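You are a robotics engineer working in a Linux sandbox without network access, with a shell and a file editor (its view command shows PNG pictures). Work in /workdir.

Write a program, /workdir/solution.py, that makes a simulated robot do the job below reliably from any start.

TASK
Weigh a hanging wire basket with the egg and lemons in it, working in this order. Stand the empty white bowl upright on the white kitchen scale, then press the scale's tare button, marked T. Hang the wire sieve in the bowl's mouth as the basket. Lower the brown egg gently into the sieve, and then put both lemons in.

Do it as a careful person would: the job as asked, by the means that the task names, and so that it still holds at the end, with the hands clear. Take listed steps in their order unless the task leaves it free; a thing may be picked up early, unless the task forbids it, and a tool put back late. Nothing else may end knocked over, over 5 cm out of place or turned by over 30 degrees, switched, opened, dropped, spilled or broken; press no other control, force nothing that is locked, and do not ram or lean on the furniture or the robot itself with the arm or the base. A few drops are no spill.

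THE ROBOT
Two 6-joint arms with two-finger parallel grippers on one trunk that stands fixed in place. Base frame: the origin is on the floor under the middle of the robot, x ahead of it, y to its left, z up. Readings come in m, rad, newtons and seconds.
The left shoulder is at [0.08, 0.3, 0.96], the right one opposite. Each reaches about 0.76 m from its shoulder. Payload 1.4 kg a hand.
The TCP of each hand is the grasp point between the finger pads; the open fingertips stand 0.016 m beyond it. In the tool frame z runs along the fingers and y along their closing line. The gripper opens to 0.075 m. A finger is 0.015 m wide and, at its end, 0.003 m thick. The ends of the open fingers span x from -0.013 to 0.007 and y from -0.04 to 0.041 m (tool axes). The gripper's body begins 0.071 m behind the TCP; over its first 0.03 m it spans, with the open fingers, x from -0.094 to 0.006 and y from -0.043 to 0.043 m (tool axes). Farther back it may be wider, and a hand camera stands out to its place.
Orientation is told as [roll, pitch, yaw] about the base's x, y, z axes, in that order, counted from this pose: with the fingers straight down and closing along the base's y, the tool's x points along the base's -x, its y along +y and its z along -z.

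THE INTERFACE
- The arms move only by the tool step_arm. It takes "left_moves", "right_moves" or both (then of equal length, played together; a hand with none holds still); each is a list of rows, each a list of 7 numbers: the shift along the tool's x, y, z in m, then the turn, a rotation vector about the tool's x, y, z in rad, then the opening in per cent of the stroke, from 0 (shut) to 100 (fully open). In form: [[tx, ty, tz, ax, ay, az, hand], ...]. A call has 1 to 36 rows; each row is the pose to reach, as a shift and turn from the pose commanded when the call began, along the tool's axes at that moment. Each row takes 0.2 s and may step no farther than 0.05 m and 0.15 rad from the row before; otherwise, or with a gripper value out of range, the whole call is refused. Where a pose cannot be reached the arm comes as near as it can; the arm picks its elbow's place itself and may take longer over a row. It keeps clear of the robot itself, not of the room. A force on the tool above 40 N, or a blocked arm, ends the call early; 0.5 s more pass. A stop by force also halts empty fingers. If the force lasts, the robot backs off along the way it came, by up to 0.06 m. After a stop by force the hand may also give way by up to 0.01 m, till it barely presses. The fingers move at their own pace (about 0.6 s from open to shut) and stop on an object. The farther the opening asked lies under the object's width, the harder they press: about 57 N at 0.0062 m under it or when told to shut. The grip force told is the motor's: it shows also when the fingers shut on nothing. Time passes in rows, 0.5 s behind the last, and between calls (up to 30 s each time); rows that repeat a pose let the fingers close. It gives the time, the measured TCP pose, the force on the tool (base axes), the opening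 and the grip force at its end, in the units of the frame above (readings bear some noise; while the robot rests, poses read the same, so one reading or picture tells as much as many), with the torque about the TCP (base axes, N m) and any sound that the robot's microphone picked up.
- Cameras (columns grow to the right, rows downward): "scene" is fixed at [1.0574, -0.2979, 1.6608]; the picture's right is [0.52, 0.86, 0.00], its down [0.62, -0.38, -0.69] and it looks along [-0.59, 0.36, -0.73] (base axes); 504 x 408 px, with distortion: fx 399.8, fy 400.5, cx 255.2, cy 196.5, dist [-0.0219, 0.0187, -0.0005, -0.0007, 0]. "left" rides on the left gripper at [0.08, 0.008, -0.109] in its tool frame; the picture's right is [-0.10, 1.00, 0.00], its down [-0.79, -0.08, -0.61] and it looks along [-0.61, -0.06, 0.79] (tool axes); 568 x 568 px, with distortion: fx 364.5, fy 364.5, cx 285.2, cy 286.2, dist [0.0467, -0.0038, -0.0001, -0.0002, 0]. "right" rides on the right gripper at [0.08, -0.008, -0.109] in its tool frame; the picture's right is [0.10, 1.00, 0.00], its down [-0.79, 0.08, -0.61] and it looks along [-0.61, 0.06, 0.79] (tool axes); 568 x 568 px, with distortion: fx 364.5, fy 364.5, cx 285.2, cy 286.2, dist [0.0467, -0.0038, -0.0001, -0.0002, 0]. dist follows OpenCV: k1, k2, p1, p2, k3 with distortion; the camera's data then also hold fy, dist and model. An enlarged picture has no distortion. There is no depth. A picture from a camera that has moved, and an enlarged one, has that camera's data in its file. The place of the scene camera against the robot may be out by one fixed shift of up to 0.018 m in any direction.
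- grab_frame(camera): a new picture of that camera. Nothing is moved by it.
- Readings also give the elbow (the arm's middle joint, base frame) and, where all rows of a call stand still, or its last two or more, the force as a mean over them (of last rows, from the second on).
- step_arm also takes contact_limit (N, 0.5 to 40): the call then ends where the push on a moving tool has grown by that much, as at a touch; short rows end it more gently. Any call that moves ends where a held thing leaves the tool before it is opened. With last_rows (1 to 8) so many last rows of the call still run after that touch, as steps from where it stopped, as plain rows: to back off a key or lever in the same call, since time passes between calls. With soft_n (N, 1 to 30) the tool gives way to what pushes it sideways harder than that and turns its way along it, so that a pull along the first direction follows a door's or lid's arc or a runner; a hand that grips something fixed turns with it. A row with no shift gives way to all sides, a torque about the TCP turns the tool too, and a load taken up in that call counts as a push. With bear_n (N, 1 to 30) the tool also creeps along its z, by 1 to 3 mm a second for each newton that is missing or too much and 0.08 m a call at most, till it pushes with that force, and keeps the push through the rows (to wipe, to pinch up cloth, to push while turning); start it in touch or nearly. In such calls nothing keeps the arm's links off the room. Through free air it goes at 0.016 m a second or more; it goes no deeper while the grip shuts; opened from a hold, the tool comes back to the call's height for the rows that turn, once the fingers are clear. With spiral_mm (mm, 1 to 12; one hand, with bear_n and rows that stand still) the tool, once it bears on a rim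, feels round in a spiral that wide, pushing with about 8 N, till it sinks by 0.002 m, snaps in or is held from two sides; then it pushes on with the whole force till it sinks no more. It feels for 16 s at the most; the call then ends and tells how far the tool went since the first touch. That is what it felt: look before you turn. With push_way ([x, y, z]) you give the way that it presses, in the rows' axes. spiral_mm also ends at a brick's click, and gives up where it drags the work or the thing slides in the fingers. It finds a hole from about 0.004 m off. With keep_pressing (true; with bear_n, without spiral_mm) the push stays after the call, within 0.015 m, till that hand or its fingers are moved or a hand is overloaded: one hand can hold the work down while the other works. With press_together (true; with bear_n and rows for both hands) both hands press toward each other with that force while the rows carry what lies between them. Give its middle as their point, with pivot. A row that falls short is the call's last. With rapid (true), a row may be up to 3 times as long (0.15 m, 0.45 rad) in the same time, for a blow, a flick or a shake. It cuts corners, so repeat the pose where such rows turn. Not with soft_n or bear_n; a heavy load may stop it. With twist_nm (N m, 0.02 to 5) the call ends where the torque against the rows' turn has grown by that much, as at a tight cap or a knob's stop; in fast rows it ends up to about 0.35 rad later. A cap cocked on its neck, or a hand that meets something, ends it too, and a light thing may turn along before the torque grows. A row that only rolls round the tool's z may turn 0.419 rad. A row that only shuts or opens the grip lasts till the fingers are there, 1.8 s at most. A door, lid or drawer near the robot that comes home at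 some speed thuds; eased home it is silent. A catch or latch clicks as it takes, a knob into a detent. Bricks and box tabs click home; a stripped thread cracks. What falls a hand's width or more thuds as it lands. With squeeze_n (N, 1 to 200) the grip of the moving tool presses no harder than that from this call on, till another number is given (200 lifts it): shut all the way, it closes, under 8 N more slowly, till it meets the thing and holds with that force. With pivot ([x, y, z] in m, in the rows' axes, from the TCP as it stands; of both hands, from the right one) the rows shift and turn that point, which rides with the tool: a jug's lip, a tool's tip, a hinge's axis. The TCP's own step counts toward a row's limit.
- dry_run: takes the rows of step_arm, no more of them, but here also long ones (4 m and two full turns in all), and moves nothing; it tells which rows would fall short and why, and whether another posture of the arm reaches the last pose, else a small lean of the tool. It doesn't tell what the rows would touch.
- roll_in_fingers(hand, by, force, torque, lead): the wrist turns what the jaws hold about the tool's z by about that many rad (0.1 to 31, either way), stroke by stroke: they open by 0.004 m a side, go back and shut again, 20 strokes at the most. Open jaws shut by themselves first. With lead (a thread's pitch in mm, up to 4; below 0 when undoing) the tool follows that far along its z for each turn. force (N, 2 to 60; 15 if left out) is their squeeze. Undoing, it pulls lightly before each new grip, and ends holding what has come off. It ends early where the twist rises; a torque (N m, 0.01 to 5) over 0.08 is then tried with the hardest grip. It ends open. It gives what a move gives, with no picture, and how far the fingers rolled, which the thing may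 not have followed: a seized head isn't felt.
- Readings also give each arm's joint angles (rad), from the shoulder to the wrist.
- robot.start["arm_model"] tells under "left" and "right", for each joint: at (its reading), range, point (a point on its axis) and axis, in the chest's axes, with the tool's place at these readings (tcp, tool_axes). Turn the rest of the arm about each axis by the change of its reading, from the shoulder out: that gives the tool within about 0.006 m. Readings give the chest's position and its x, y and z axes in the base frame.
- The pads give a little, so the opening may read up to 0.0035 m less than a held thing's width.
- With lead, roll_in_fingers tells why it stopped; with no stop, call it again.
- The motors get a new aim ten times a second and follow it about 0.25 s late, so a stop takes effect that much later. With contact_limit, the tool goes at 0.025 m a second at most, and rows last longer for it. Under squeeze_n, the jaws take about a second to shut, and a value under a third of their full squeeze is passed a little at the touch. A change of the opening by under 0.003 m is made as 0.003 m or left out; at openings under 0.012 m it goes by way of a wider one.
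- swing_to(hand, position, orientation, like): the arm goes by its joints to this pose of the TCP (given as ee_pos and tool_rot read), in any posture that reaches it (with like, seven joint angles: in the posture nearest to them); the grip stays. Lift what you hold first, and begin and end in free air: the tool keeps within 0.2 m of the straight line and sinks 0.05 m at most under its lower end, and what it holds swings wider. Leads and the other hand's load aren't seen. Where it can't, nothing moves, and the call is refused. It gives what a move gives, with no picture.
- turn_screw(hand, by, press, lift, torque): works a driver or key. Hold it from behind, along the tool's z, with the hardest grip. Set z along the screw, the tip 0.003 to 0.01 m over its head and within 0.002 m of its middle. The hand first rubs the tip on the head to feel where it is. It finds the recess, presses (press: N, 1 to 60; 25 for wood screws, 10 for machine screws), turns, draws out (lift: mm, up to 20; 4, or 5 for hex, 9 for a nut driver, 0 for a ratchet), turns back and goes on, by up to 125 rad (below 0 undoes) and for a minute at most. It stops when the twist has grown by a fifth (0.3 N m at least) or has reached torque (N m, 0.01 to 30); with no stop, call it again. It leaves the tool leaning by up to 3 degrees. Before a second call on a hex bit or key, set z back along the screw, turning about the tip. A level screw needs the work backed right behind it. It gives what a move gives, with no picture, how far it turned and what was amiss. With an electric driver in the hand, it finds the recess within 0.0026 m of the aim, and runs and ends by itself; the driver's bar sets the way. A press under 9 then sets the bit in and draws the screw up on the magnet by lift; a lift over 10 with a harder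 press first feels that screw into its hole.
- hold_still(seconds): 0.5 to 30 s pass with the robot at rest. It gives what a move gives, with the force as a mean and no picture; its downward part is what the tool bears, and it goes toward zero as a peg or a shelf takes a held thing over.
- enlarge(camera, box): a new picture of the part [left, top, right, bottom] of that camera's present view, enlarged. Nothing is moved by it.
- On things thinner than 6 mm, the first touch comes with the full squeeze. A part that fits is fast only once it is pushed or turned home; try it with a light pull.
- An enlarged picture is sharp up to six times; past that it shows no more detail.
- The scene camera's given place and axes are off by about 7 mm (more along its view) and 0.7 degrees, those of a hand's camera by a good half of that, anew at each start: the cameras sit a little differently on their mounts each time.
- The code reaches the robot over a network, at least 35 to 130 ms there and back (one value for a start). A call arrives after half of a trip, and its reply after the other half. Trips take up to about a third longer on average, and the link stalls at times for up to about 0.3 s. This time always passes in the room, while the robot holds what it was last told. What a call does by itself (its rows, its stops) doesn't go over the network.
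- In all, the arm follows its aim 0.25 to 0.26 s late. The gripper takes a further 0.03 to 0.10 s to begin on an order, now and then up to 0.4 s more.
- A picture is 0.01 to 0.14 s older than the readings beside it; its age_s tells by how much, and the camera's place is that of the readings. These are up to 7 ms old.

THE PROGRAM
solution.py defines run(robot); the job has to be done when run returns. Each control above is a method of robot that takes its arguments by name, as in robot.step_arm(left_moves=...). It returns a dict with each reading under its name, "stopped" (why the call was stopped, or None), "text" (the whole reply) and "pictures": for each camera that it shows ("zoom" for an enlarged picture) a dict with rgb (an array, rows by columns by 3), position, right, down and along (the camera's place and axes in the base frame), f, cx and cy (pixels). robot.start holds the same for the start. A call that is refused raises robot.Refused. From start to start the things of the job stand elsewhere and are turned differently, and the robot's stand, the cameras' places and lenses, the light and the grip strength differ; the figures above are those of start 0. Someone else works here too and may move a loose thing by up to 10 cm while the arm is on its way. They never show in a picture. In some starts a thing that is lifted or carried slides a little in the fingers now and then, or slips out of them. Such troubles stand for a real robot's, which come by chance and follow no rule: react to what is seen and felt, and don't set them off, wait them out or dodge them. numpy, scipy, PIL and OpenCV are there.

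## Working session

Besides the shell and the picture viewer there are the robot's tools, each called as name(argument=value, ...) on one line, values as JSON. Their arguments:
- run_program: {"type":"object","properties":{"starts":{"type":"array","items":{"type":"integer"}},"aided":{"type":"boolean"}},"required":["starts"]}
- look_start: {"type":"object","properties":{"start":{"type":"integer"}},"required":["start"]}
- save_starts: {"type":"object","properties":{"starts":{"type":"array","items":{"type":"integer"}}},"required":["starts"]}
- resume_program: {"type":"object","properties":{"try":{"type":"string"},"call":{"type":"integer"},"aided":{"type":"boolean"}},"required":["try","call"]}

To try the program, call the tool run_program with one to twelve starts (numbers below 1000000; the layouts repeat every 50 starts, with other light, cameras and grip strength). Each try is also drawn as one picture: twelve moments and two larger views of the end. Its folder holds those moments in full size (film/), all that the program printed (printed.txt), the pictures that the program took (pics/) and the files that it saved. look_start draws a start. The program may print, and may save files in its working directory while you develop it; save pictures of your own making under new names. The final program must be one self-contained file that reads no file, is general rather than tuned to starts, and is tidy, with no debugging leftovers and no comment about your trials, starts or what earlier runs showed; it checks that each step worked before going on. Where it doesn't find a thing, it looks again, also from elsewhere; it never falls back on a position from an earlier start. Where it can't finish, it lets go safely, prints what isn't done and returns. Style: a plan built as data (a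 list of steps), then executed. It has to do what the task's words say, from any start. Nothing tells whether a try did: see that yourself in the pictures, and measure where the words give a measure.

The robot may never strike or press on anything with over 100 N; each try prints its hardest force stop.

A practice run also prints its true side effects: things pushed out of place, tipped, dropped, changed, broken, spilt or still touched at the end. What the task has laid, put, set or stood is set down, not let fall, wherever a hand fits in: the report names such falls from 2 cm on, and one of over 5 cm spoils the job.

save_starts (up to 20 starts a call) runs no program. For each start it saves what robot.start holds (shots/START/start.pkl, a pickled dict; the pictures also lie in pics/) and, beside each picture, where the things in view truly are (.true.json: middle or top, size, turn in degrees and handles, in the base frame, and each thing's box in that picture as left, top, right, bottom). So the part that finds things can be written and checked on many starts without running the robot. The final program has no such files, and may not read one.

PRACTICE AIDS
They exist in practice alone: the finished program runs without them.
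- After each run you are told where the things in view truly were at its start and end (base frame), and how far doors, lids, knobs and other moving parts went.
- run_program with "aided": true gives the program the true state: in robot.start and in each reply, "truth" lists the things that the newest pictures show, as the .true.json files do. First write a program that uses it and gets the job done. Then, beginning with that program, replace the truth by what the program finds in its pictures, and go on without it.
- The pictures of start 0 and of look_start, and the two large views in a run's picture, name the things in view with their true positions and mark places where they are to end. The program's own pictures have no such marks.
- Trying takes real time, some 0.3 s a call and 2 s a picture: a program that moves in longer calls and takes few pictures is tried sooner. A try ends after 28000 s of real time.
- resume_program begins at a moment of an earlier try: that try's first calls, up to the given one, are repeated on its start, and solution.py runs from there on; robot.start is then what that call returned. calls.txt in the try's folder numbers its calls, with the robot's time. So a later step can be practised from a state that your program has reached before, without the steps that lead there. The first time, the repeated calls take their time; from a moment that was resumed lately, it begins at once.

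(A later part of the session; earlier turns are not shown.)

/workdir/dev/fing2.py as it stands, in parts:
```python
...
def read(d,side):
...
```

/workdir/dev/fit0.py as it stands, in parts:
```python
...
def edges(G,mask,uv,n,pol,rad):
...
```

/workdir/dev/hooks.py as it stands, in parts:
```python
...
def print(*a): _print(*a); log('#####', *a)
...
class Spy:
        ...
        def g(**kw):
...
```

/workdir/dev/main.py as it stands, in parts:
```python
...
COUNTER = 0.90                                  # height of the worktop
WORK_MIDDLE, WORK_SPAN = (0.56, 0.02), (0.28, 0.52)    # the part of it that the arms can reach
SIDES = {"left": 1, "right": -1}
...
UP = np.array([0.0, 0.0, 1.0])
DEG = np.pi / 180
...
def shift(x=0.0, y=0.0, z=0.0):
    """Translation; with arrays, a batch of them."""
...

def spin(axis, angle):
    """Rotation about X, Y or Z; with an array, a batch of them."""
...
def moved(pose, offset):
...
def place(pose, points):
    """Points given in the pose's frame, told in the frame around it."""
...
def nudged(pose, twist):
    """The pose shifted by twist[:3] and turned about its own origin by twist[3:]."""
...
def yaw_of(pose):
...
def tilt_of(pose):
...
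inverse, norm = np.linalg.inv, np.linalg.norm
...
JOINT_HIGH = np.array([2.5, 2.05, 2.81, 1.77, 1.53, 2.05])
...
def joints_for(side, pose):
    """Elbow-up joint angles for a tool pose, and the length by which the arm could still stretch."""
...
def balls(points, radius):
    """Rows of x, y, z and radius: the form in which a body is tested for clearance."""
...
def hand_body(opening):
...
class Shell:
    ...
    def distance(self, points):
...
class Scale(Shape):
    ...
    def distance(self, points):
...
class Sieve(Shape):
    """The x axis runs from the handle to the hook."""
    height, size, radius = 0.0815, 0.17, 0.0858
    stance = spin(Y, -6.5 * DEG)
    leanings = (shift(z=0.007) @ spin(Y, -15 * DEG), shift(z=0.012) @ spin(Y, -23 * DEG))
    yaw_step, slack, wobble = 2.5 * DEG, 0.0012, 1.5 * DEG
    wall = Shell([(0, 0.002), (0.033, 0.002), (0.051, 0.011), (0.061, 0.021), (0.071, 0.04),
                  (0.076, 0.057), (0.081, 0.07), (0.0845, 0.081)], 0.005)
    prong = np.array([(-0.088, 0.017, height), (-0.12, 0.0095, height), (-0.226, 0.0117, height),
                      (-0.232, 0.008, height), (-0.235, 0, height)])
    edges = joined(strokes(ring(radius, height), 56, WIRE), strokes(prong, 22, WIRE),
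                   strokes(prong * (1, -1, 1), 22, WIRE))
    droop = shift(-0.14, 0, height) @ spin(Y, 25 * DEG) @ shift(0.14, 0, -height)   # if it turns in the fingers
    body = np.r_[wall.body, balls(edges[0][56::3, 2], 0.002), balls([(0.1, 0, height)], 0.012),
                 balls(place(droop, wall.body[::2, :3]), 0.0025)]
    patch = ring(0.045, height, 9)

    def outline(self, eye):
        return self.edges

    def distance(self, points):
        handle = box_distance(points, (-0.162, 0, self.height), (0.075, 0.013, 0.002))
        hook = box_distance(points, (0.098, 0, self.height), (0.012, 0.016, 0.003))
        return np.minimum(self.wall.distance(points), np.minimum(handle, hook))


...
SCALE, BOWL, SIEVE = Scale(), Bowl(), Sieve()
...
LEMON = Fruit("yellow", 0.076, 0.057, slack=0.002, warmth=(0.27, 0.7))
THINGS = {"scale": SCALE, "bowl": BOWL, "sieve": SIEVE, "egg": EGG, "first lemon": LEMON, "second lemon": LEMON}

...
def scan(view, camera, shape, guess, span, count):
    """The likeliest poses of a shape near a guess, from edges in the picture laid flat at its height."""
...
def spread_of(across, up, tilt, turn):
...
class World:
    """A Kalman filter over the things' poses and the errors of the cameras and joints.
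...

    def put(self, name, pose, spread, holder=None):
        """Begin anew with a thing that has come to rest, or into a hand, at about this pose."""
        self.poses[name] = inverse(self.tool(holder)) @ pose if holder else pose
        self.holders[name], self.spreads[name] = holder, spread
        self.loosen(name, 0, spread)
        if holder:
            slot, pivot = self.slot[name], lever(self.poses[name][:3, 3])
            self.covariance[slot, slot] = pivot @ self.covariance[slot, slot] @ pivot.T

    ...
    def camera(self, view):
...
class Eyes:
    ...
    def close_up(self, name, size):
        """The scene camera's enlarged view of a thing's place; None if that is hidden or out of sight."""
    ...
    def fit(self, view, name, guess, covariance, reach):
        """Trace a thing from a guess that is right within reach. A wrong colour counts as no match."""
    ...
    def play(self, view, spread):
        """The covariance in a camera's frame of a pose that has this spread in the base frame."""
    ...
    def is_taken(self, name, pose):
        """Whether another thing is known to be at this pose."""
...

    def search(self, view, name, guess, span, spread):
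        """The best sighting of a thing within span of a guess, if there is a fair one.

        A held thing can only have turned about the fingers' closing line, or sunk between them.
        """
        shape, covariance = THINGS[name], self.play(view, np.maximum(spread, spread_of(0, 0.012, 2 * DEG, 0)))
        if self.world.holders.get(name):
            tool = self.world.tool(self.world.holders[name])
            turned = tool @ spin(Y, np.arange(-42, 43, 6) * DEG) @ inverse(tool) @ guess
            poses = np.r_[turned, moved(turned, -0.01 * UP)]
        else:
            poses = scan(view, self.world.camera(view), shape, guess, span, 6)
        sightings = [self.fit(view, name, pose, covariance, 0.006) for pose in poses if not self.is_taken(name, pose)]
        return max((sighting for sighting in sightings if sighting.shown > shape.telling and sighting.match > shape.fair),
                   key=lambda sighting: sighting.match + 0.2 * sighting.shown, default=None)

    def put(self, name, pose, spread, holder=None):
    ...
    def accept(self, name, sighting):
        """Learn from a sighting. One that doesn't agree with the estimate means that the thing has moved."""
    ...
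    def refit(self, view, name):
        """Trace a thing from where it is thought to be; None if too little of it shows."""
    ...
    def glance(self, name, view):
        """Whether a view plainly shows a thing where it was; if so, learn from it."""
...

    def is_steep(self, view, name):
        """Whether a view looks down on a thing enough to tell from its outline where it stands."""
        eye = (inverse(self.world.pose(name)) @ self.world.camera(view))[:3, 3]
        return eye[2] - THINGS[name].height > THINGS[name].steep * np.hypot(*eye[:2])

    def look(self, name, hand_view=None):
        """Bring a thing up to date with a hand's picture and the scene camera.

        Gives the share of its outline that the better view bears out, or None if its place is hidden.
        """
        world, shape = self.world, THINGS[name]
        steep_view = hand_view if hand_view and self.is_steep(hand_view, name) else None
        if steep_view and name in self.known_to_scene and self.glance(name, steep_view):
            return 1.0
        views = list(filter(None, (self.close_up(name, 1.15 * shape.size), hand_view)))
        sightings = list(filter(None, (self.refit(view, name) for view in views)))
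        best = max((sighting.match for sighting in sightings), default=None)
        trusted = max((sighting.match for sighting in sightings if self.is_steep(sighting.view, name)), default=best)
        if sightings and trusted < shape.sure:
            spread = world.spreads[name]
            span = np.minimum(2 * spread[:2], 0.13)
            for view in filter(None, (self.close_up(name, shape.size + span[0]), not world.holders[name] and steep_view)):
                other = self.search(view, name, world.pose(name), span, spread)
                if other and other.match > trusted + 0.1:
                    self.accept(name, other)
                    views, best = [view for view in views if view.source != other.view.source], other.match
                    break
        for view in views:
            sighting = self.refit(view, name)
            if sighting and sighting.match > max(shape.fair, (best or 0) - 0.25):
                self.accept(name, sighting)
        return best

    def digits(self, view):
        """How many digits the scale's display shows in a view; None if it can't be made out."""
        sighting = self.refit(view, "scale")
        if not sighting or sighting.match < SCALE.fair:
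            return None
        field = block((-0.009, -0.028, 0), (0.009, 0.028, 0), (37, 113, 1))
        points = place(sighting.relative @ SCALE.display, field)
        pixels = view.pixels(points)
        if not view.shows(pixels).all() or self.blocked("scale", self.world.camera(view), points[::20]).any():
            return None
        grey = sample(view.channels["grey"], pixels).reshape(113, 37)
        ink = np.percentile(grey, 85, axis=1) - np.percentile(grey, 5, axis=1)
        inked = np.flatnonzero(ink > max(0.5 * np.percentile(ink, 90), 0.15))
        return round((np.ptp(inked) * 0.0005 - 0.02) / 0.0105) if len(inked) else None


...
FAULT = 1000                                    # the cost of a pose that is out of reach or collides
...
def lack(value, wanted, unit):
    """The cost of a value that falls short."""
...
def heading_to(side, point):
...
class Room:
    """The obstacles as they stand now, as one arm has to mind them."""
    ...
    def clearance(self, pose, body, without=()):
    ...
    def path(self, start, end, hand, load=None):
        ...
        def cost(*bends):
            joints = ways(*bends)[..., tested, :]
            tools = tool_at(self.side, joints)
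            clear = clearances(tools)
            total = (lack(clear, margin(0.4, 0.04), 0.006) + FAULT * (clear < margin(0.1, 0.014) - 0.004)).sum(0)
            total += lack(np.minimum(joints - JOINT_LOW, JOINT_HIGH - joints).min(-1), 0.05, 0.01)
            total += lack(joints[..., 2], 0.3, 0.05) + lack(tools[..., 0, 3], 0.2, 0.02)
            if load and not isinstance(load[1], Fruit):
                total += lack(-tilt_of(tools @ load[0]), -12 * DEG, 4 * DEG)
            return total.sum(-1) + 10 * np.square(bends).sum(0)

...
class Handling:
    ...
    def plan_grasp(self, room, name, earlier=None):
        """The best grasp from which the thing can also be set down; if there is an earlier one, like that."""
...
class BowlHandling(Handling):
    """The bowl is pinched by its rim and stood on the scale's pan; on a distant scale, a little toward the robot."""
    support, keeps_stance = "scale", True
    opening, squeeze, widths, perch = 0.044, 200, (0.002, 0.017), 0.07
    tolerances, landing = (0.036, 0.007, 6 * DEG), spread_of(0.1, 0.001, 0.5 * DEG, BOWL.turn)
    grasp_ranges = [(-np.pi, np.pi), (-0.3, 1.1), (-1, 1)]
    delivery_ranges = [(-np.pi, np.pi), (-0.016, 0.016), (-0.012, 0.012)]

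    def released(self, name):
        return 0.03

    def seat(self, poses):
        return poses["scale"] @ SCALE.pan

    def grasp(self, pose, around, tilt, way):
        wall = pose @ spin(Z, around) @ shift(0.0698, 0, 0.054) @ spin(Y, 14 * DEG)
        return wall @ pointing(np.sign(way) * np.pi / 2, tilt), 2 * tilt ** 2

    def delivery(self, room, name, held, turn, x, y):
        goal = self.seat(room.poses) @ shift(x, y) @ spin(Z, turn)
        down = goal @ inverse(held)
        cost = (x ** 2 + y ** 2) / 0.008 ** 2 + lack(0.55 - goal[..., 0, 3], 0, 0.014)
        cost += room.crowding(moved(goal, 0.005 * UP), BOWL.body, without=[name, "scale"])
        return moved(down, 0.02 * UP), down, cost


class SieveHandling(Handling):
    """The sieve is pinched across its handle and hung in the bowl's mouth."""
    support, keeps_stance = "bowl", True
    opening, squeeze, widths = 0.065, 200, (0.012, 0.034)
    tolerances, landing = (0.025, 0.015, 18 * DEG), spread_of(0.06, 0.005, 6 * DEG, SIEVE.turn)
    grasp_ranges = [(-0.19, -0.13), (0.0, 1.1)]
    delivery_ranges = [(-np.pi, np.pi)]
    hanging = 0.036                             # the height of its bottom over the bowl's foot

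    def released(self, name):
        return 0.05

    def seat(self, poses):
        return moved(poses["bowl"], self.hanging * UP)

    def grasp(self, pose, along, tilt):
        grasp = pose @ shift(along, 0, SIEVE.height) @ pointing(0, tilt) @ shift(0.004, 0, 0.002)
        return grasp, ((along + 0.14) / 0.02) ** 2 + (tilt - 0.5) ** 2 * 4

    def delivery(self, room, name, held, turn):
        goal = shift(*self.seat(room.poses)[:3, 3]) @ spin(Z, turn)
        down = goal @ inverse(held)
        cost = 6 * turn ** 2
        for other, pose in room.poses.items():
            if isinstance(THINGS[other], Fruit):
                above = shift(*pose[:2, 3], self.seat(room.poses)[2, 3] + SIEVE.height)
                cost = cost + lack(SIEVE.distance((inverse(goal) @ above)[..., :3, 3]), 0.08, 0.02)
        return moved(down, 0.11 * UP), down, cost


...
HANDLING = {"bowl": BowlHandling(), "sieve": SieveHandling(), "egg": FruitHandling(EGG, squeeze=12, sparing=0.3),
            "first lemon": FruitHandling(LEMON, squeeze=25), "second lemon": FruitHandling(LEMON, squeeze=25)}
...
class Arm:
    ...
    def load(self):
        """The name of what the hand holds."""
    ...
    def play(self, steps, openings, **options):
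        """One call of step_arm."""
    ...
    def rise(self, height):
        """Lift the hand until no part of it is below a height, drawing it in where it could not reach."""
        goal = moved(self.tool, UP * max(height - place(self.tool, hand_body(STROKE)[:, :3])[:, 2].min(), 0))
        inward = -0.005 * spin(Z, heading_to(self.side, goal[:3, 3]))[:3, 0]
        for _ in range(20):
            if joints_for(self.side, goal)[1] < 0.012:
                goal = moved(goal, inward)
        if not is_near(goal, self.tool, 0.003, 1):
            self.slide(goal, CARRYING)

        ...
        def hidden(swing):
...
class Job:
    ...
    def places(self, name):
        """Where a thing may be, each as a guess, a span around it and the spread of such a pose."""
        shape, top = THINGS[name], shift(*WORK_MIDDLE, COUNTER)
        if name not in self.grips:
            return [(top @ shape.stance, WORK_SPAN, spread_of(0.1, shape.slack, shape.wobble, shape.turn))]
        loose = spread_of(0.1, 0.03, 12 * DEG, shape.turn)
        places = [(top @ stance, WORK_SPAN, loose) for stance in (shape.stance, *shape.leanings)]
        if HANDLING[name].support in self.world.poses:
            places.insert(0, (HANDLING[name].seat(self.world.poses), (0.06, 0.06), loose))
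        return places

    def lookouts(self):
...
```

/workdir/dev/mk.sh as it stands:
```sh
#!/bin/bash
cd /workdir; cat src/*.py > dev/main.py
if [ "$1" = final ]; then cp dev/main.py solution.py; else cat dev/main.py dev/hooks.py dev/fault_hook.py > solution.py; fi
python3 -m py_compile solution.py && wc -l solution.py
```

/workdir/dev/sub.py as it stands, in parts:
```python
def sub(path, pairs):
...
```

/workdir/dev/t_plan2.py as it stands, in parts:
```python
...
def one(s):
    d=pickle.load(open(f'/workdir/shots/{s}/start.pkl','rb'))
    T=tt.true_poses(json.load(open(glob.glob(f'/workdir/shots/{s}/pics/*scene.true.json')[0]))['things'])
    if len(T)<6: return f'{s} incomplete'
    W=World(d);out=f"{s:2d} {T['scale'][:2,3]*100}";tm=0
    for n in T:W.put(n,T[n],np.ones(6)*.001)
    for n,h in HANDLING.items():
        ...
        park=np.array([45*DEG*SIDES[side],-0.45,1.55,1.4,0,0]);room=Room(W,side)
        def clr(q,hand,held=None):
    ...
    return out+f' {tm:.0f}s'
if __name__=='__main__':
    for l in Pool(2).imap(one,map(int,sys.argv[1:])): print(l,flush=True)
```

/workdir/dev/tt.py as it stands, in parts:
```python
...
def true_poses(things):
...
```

View /workdir/view/a.png

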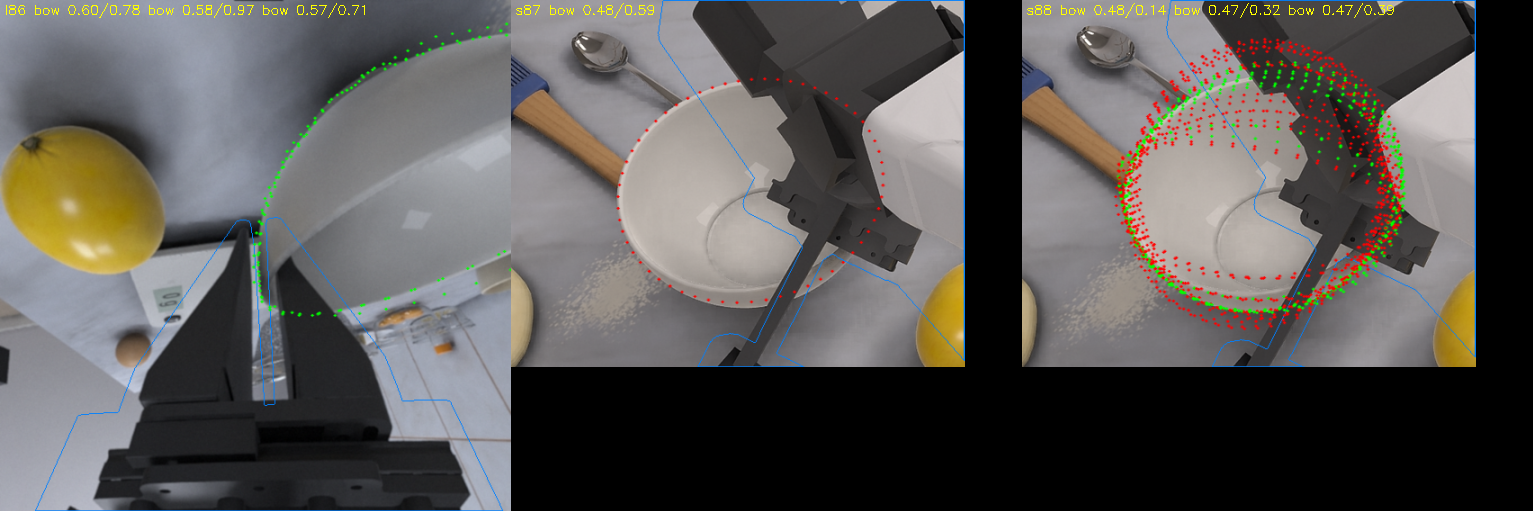

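```bash
cd /workdir; python3 - <<'E'
exec(open('/workdir/dev/sub.py').read())
sub('b_shapes.py', [('leanings = (shift(z=0.007) @ spin(Y, -15 * DEG), shift(z=0.012) @ spin(Y, -23 * DEG))',
 'leanings = (shift(z=0.004) @ spin(Y, -14 * DEG), shift(z=0.0106) @ spin(Y, -21.5 * DEG))    # on its handle')])
s=open('src/e_eyes.py').read()
a=s.index('    def search(self'); b=s.index('    def put(self')
s=s[:a]+'''    def is_steep(self, view, name, pose):
        """Whether a view looks down on a thing enough to tell from its outline where it stands."""
        eye = (inverse(pose) @ self.world.camera(view))[:3, 3]
        return eye[2] - THINGS[name].height > THINGS[name].steep * np.hypot(*eye[:2])

    def candidates(self, view, name, guess, span):
        """Poses to try for a thing. A held one can only have turned about the closing line or sunk in the fingers."""
        shape, holder = THINGS[name], self.world.holders.get(name)
        if holder:
            tool = self.world.tool(holder)
            turned = tool @ spin(Y, np.arange(-42, 43, 6) * DEG) @ inverse(tool) @ guess
            return np.r_[turned, moved(turned, -0.01 * UP)]
        leanings = [shift(*guess[:2, 3], COUNTER) @ leaning for leaning in shape.leanings if guess[2, 3] < COUNTER + 0.02]
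        poses = np.concatenate([scan(view, self.world.camera(view), shape, pose, span, 6) for pose in (guess, *leanings)])
        return [pose for pose in poses if self.is_steep(view, name, pose) and not self.is_taken(name, pose)]

    def search(self, view, name, guess, span, spread):
        """The best sighting of a thing within span of a guess, if there is a fair one."""
        shape, covariance = THINGS[name], self.play(view, np.maximum(spread, spread_of(0, 0.012, 2 * DEG, 0)))
        sightings = [self.fit(view, name, pose, covariance, 0.006) for pose in self.candidates(view, name, guess, span)]
        return max((sighting for sighting in sightings if sighting.shown > shape.telling and sighting.match > shape.fair),
                   key=lambda sighting: sighting.match + 0.2 * sighting.shown, default=None)

'''+s[b:]
a=s.rindex('    def is_steep(self'); b=s.index('    def digits')
s=s[:a]+'''    def look(self, name, hand_view=None):
        """Bring a thing up to date with a hand's picture and the scene camera.

        Gives the share of its outline that the better view bears out, or None if its place is hidden.
        """
        world, shape, pose = self.world, THINGS[name], self.world.pose(name)
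        if hand_view and self.is_steep(hand_view, name, pose) and name in self.known_to_scene:
            if self.glance(name, hand_view):
                return 1.0
        views = list(filter(None, (self.close_up(name, 1.15 * shape.size), hand_view)))
        sightings = list(filter(None, (self.refit(view, name) for view in views)))
        best = max((sighting.match for sighting in sightings), default=None)
        trusted = max((sighting.match for sighting in sightings if self.is_steep(sighting.view, name, pose)), default=best)
        if sightings and trusted < shape.sure:
            span = np.minimum(2 * world.spreads[name][:2], 0.13)
            for view in filter(None, (self.close_up(name, shape.size + span[0]), not world.holders[name] and hand_view)):
                other = self.search(view, name, pose, span, world.spreads[name])
                if other and other.match > trusted + 0.1:
                    self.accept(name, other)
                    views, best = [view for view in views if view.source != other.view.source], other.match
                    break
        for view in views:
            sighting = self.refit(view, name)
            if sighting and sighting.match > max(shape.fair, (best or 0) - 0.25):
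                self.accept(name, sighting)
        return best

'''+s[b:]
open('src/e_eyes.py','w').write(s)
sub('h_job.py', [('''        shape, top = THINGS[name], shift(*WORK_MIDDLE, COUNTER)
        if name not in self.grips:
            return [(top @ shape.stance, WORK_SPAN, spread_of(0.1, shape.slack, shape.wobble, shape.turn))]
        loose = spread_of(0.1, 0.03, 12 * DEG, shape.turn)
        places = [(top @ stance, WORK_SPAN, loose) for stance in (shape.stance, *shape.leanings)]
        if HANDLING[name].support in self.world.poses:
            places.insert(0, (HANDLING[name].seat(self.world.poses), (0.06, 0.06), loose))
        return places
''','''        shape = THINGS[name]
        standing = shift(*WORK_MIDDLE, COUNTER) @ shape.stance
        places = [(standing, WORK_SPAN, spread_of(0.1, shape.slack, shape.wobble, shape.turn))]
        if name in self.grips:
            fallen = spread_of(0.1, 0.015, 12 * DEG, shape.turn)
            places.append((moved(standing, 0.01 * UP), WORK_SPAN, fallen))
            if HANDLING[name].support in self.world.poses:
                places.append((HANDLING[name].seat(self.world.poses), (0.06, 0.06), fallen))
        return places
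''')])
sub('f_planner.py', [
('''    delivery_ranges = [(-np.pi, np.pi), (-0.016, 0.016), (-0.012, 0.012)]
''','''    delivery_ranges = [(-np.pi, np.pi), (-0.016, 0.016), (-0.012, 0.012), (-0.15, 0.15)]
'''),
('''    def delivery(self, room, name, held, turn, x, y):
        goal = self.seat(room.poses) @ shift(x, y) @ spin(Z, turn)
        down = goal @ inverse(held)
        cost = (x ** 2 + y ** 2) / 0.008 ** 2 + lack(0.55 - goal[..., 0, 3], 0, 0.014)
''','''    def delivery(self, room, name, held, turn, x, y, lean):
        level = self.seat(room.poses) @ shift(x, y, 0.032 * np.abs(lean)) @ spin(Z, turn)
        down = level @ inverse(held) @ shift(*np.moveaxis(held[..., :3, 3], -1, 0)) @ spin(Y, lean)
        down = down @ shift(*np.moveaxis(-held[..., :3, 3], -1, 0))
        goal = down @ held
        cost = (x ** 2 + y ** 2) / 0.008 ** 2 + lack(0.55 - goal[..., 0, 3], 0, 0.014) + (lean / 0.015) ** 2
'''),
('opening, squeeze, widths = 0.065, 200, (0.012, 0.034)','opening, squeeze, widths = 0.052, 200, (0.012, 0.034)'),
('''    grasp_ranges = [(-0.19, -0.13), (0.0, 1.1)]
    delivery_ranges = [(-np.pi, np.pi)]
''','''    grasp_ranges = [(-0.2, -0.125), (-0.3, 1.1)]
    delivery_ranges = [(-np.pi, np.pi), (-0.12, 0.05), (-0.45, 0.0)]
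'''),
('''    def delivery(self, room, name, held, turn):
        goal = shift(*self.seat(room.poses)[:3, 3]) @ spin(Z, turn)
        down = goal @ inverse(held)
        cost = 6 * turn ** 2
''','''    def delivery(self, room, name, held, turn, lean, more_lean):
        pivot = shift(*self.seat(room.poses)[:3, 3]) @ shift(z=self.swivel) @ spin(Z, turn)
        goal, raised = (pivot @ spin(Y, angle) @ shift(z=-self.swivel) for angle in (lean, lean + more_lean))
        cost = 6 * turn ** 2 + (lean / 0.03) ** 2 + (more_lean / 0.2) ** 2
'''),
('return moved(down, 0.11 * UP), down, cost','return moved(raised, 0.11 * UP) @ inverse(held), goal @ inverse(held), cost'),
('''    hanging = 0.036                             # the height of its bottom over the bowl's foot
''','''    hanging = 0.036                             # the height of its bottom over the bowl's foot
    swivel = 0.072                              # and of the point about which it turns there, over its bottom
'''),
('total += lack(-tilt_of(tools @ load[0]), -12 * DEG, 4 * DEG)','total += lack(-tilt_of(tools @ load[0]), -20 * DEG, 5 * DEG)'),
])
sub('f_planner.py', [('''        down = level @ inverse(held) @ shift(*np.moveaxis(held[..., :3, 3], -1, 0)) @ spin(Y, lean)
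        down = down @ shift(*np.moveaxis(-held[..., :3, 3], -1, 0))
        goal = down @ held
''','''        goal = level @ moved(inverse(held), -inverse(held)[..., :3, 3]) @ spin(Y, lean) @ moved(held, -held[..., :3, 3])
        down = goal @ inverse(held)
''')])
sub('g_arm.py', [('''        """Lift the hand until no part of it is below a height, drawing it in where it could not reach."""
''','''        """Lift the hand until no part of it is below a height, drawing it in or leaning it as the arm needs."""
'''),
('''        inward = -0.005 * spin(Z, heading_to(self.side, goal[:3, 3]))[:3, 0]
        for _ in range(20):
            if joints_for(self.side, goal)[1] < 0.012:
                goal = moved(goal, inward)
''','''        outward, sideways = spin(Z, heading_to(self.side, goal[:3, 3]))[:3, :2].T
        for _ in range(20):
            joints, stretch = joints_for(self.side, goal)
            cramped = joints[3] > JOINT_HIGH[3] - 0.12
            goal = nudged(goal, np.r_[-0.005 * outward * (stretch < 0.012), -2 * DEG * sideways * cramped])
''')])
E
python3 dev/faults.py; dev/mk.sh; cd dev; cat > t_mc.py <<'E'
"t_mc.py name count [seed]: move a thing at random by up to 10 cm and plan its grasp"
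import build;M=build.load()
from main import *
import pickle,lib,json,time,glob,tt,sys
from multiprocessing import Pool
np.set_printoptions(suppress=True,linewidth=170,precision=0)
n=sys.argv[1]
def points(name,P):
    s=THINGS[name]
    b=np.r_[s.wall.body,balls(s.edges[0][56::2,2],.002)] if name=='sieve' else s.body
    return place(P,b[:,:3]),b[:,3]
def scene(k):
    rng=np.random.default_rng(k)
    while True:
        s=rng.integers(20);d=pickle.load(open(f'/workdir/shots/{s}/start.pkl','rb'))
        T=tt.true_poses(json.load(open(glob.glob(f'/workdir/shots/{s}/pics/*scene.true.json')[0]))['things'])
        if len(T)<6: continue
        W=World(d)
        for m in T:W.put(m,T[m],np.ones(6)*.001)
        for m,h in HANDLING.items():
            if m==n or m=='first lemon' and n=='second lemon' and 0:break
            W.origins[m]=W.poses[m];W.poses[m]=moved(h.seat(W.poses),{'bowl':(-.01,0,0),'sieve':(0,0,0),'egg':(.028,.01,0),'first lemon':(0,-.028,0)}[m])
        a=rng.uniform(0,6.3);v=rng.uniform(.03,.1)*np.array([np.cos(a),np.sin(a),0]);P=moved(T[n],v)
        P=shift(*P[:2,3],COUNTER)@spin(Z,yaw_of(P)+rng.normal()*.1)@(SIEVE.leanings[1] if n=='sieve' else THINGS[n].stance)
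        p,r=points(n,P)
        if P[0,3]-.03<T['scale'][0,3]-.215:continue
        if all((THINGS[m].distance(place(inverse(W.poses[m]),p))-r).min()>.003 for m in T if m!=n):break
    W.poses[n]=P;return s,v,W
def one(k):
    s,v,W=scene(k);h=HANDLING[n]
    R={side:h.plan_grasp(Room(W,side),n) for side in SIDES};side=min(R,key=lambda k:R[k][1]);g=R[side]
    c=Room(W,side).clearance(g.tool,hand_body(h.opening))
    return f"{k} s{s} by{v[:2]*100} {side[0]} {g.price:.0f} t{180-np.degrees(tilt_of(g.tool)):.0f} c{c*1e3:.0f}"+(' FAIL' if g.price>FAULT else '')+(f' {g.values*100}' if n=='sieve' else '')
if __name__=='__main__':
    k0=int(sys.argv[3]) if sys.argv[3:] else 0
    for l in Pool(2).imap(one,range(k0,k0+int(sys.argv[2]))): print(l,flush=True)
E
timeout 560 python3 t_mc.py sieve 30
```

```text
{}
1793 solution.py
0 s12 by[ 4. -9.] r 6014 t29 c-13 FAIL [-12.  14.  50. -12. -44.]
1 s9 by[ 4. -1.] r 9 t42 c7 [-15.  35.  34.  -0. -22.]
2 s5 by[-7. -5.] r 19 t40 c13 [-12.  33.  36.  -8. -29.]
3 s1 by[5. 3.] r 6 t46 c7 [-15.  43.  23.  -1. -18.]
4 s14 by[-10.  -1.] r 17 t33 c11 [-13.  20.  36.  -8. -29.]
5 s13 by[ 2. -6.] r 4 t53 c8 [-14.  55.  10.  -0.  -8.]
6 s10 by[-2. -5.] r 5 t43 c13 [-13.  37.  19.  -1. -20.]
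7 s18 by[ 7. -5.] r 8 t54 c8 [-15.  57.  28.  -1. -21.]
8 s14 by[ 5. -0.] r 7 t41 c7 [-14.  35.  22.  -1. -23.]
9 s17 by[-2. -9.] r 2658 t35 c2 FAIL [-13.  24.  52. -12. -38.]
10 s19 by[-4. -0.] r 5 t47 c13 [-14.  44.  20.  -0. -19.]
11 s2 by[-7. -0.] r 5 t47 c7 [-12.  44.  21.  -0. -21.]
12 s12 by[ 4. -1.] r 8 t54 c8 [-15.  57.  25.  -0. -22.]
13 s17 by[ 5. -7.] r 10 t54 c13 [-12.  57.  34.  -2. -24.]
14 s16 by[-4. -5.] r 22 t44 c13 [-12.  40.  40.  -9. -29.]
15 s18 by[ 2. -5.] r 7 t54 c8 [-15.  57.  27.  -0. -21.]
16 s10 by[-3.  2.] r 3 t52 c13 [-14.  54.  13.  -0. -10.]
17 s14 by[4. 6.] r 6 t55 c5 [-15.  58.  10.  -1. -11.]
18 s17 by[-1. -5.] r 7 t54 c8 [-14.  57.  25.  -0. -22.]
19 s11 by[ 4. -2.] r 4 t54 c8 [-14.  57.  13.  -0.  -8.]
20 s17 by[-4.  1.] r 7 t55 c8 [-14.  59.  26.  -1. -22.]
21 s6 by[-6. -5.] r 1658 t27 c3 FAIL [-12.  10.  47. -12. -34.]
22 s7 by[-10.   2.] r 3900 t23 c1 FAIL [-17.   3.  56. -12. -44.]
23 s13 by[-5. -7.] r 13 t27 c6 [-12.  10.  29.  -5. -30.]
24 s6 by[-6. -3.] r 9 t38 c13 [-12.  30.  35.  -3. -27.]
25 s10 by[5. 0.] r 6 t38 c8 [-14.  30.  22.  -1. -24.]
26 s17 by[0. 3.] r 7 t54 c8 [-15.  57.  25.  -0. -22.]
27 s13 by[ 8. -3.] r 5 t54 c8 [-14.  57.   8.  -0.  -7.]
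28 s13 by[ 6. -5.] r 5 t54 c8 [-14.  57.   7.  -0.  -7.]
29 s18 by[-7. -0.] r 14 t48 c12 [-12.  46.  38.  -5. -28.]
```

```bash
cd /workdir; ls; ls dev src runs | head -150; wc -l src/*.py
```

```text
__pycache__
dev
pics
runs
shots
solution.py
src
start0
view
dev:
V.pkl
__pycache__
build.py
col.py
dg.py
events.py
fault_hook.py
faults.py
fing.py
fing2.py
fit0.py
fit1.py
geo0.py
geo1.py
geo2.py
geo3.py
hooks.py
lg.sh
lib.py
main.py
mk.sh
mont.py
shots.py
sub.py
t_bench.py
t_chan.py
t_disp.py
t_find.py
t_held.py
t_look.py
t_mc.py
t_moved.py
t_path.py
t_plan.py
t_plan2.py
t_refit.py
t_replay.py
t_rest.py
t_scan.py
t_scan2.py
t_side.py
t_sv.py
tt.py

runs:
002_start0
003_start0
004_start0
004_start13
004_start3
005_start0
006_start0
007_start0
008_start0
009_start0
010_start1
010_start2
011_start0
011_start1
011_start3
012_start10
012_start2
012_start4
012_start5
012_start6
012_start7
012_start8
012_start9
013_start11
013_start12
013_start13
013_start14
013_start15
013_start16
013_start5
013_start8
014_start17
014_start18
014_start19
014_start50
014_start51
014_start52
014_start53
014_start54

src:
a_geometry.py
b_shapes.py
c_vision.py
d_world.py
e_eyes.py
f_planner.py
g_arm.py
h_job.py
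  201 src/a_geometry.py
  192 src/b_shapes.py
  168 src/c_vision.py
  140 src/d_world.py
  183 src/e_eyes.py
  332 src/f_planner.py
  113 src/g_arm.py
  340 src/h_job.py
 1669 total
```

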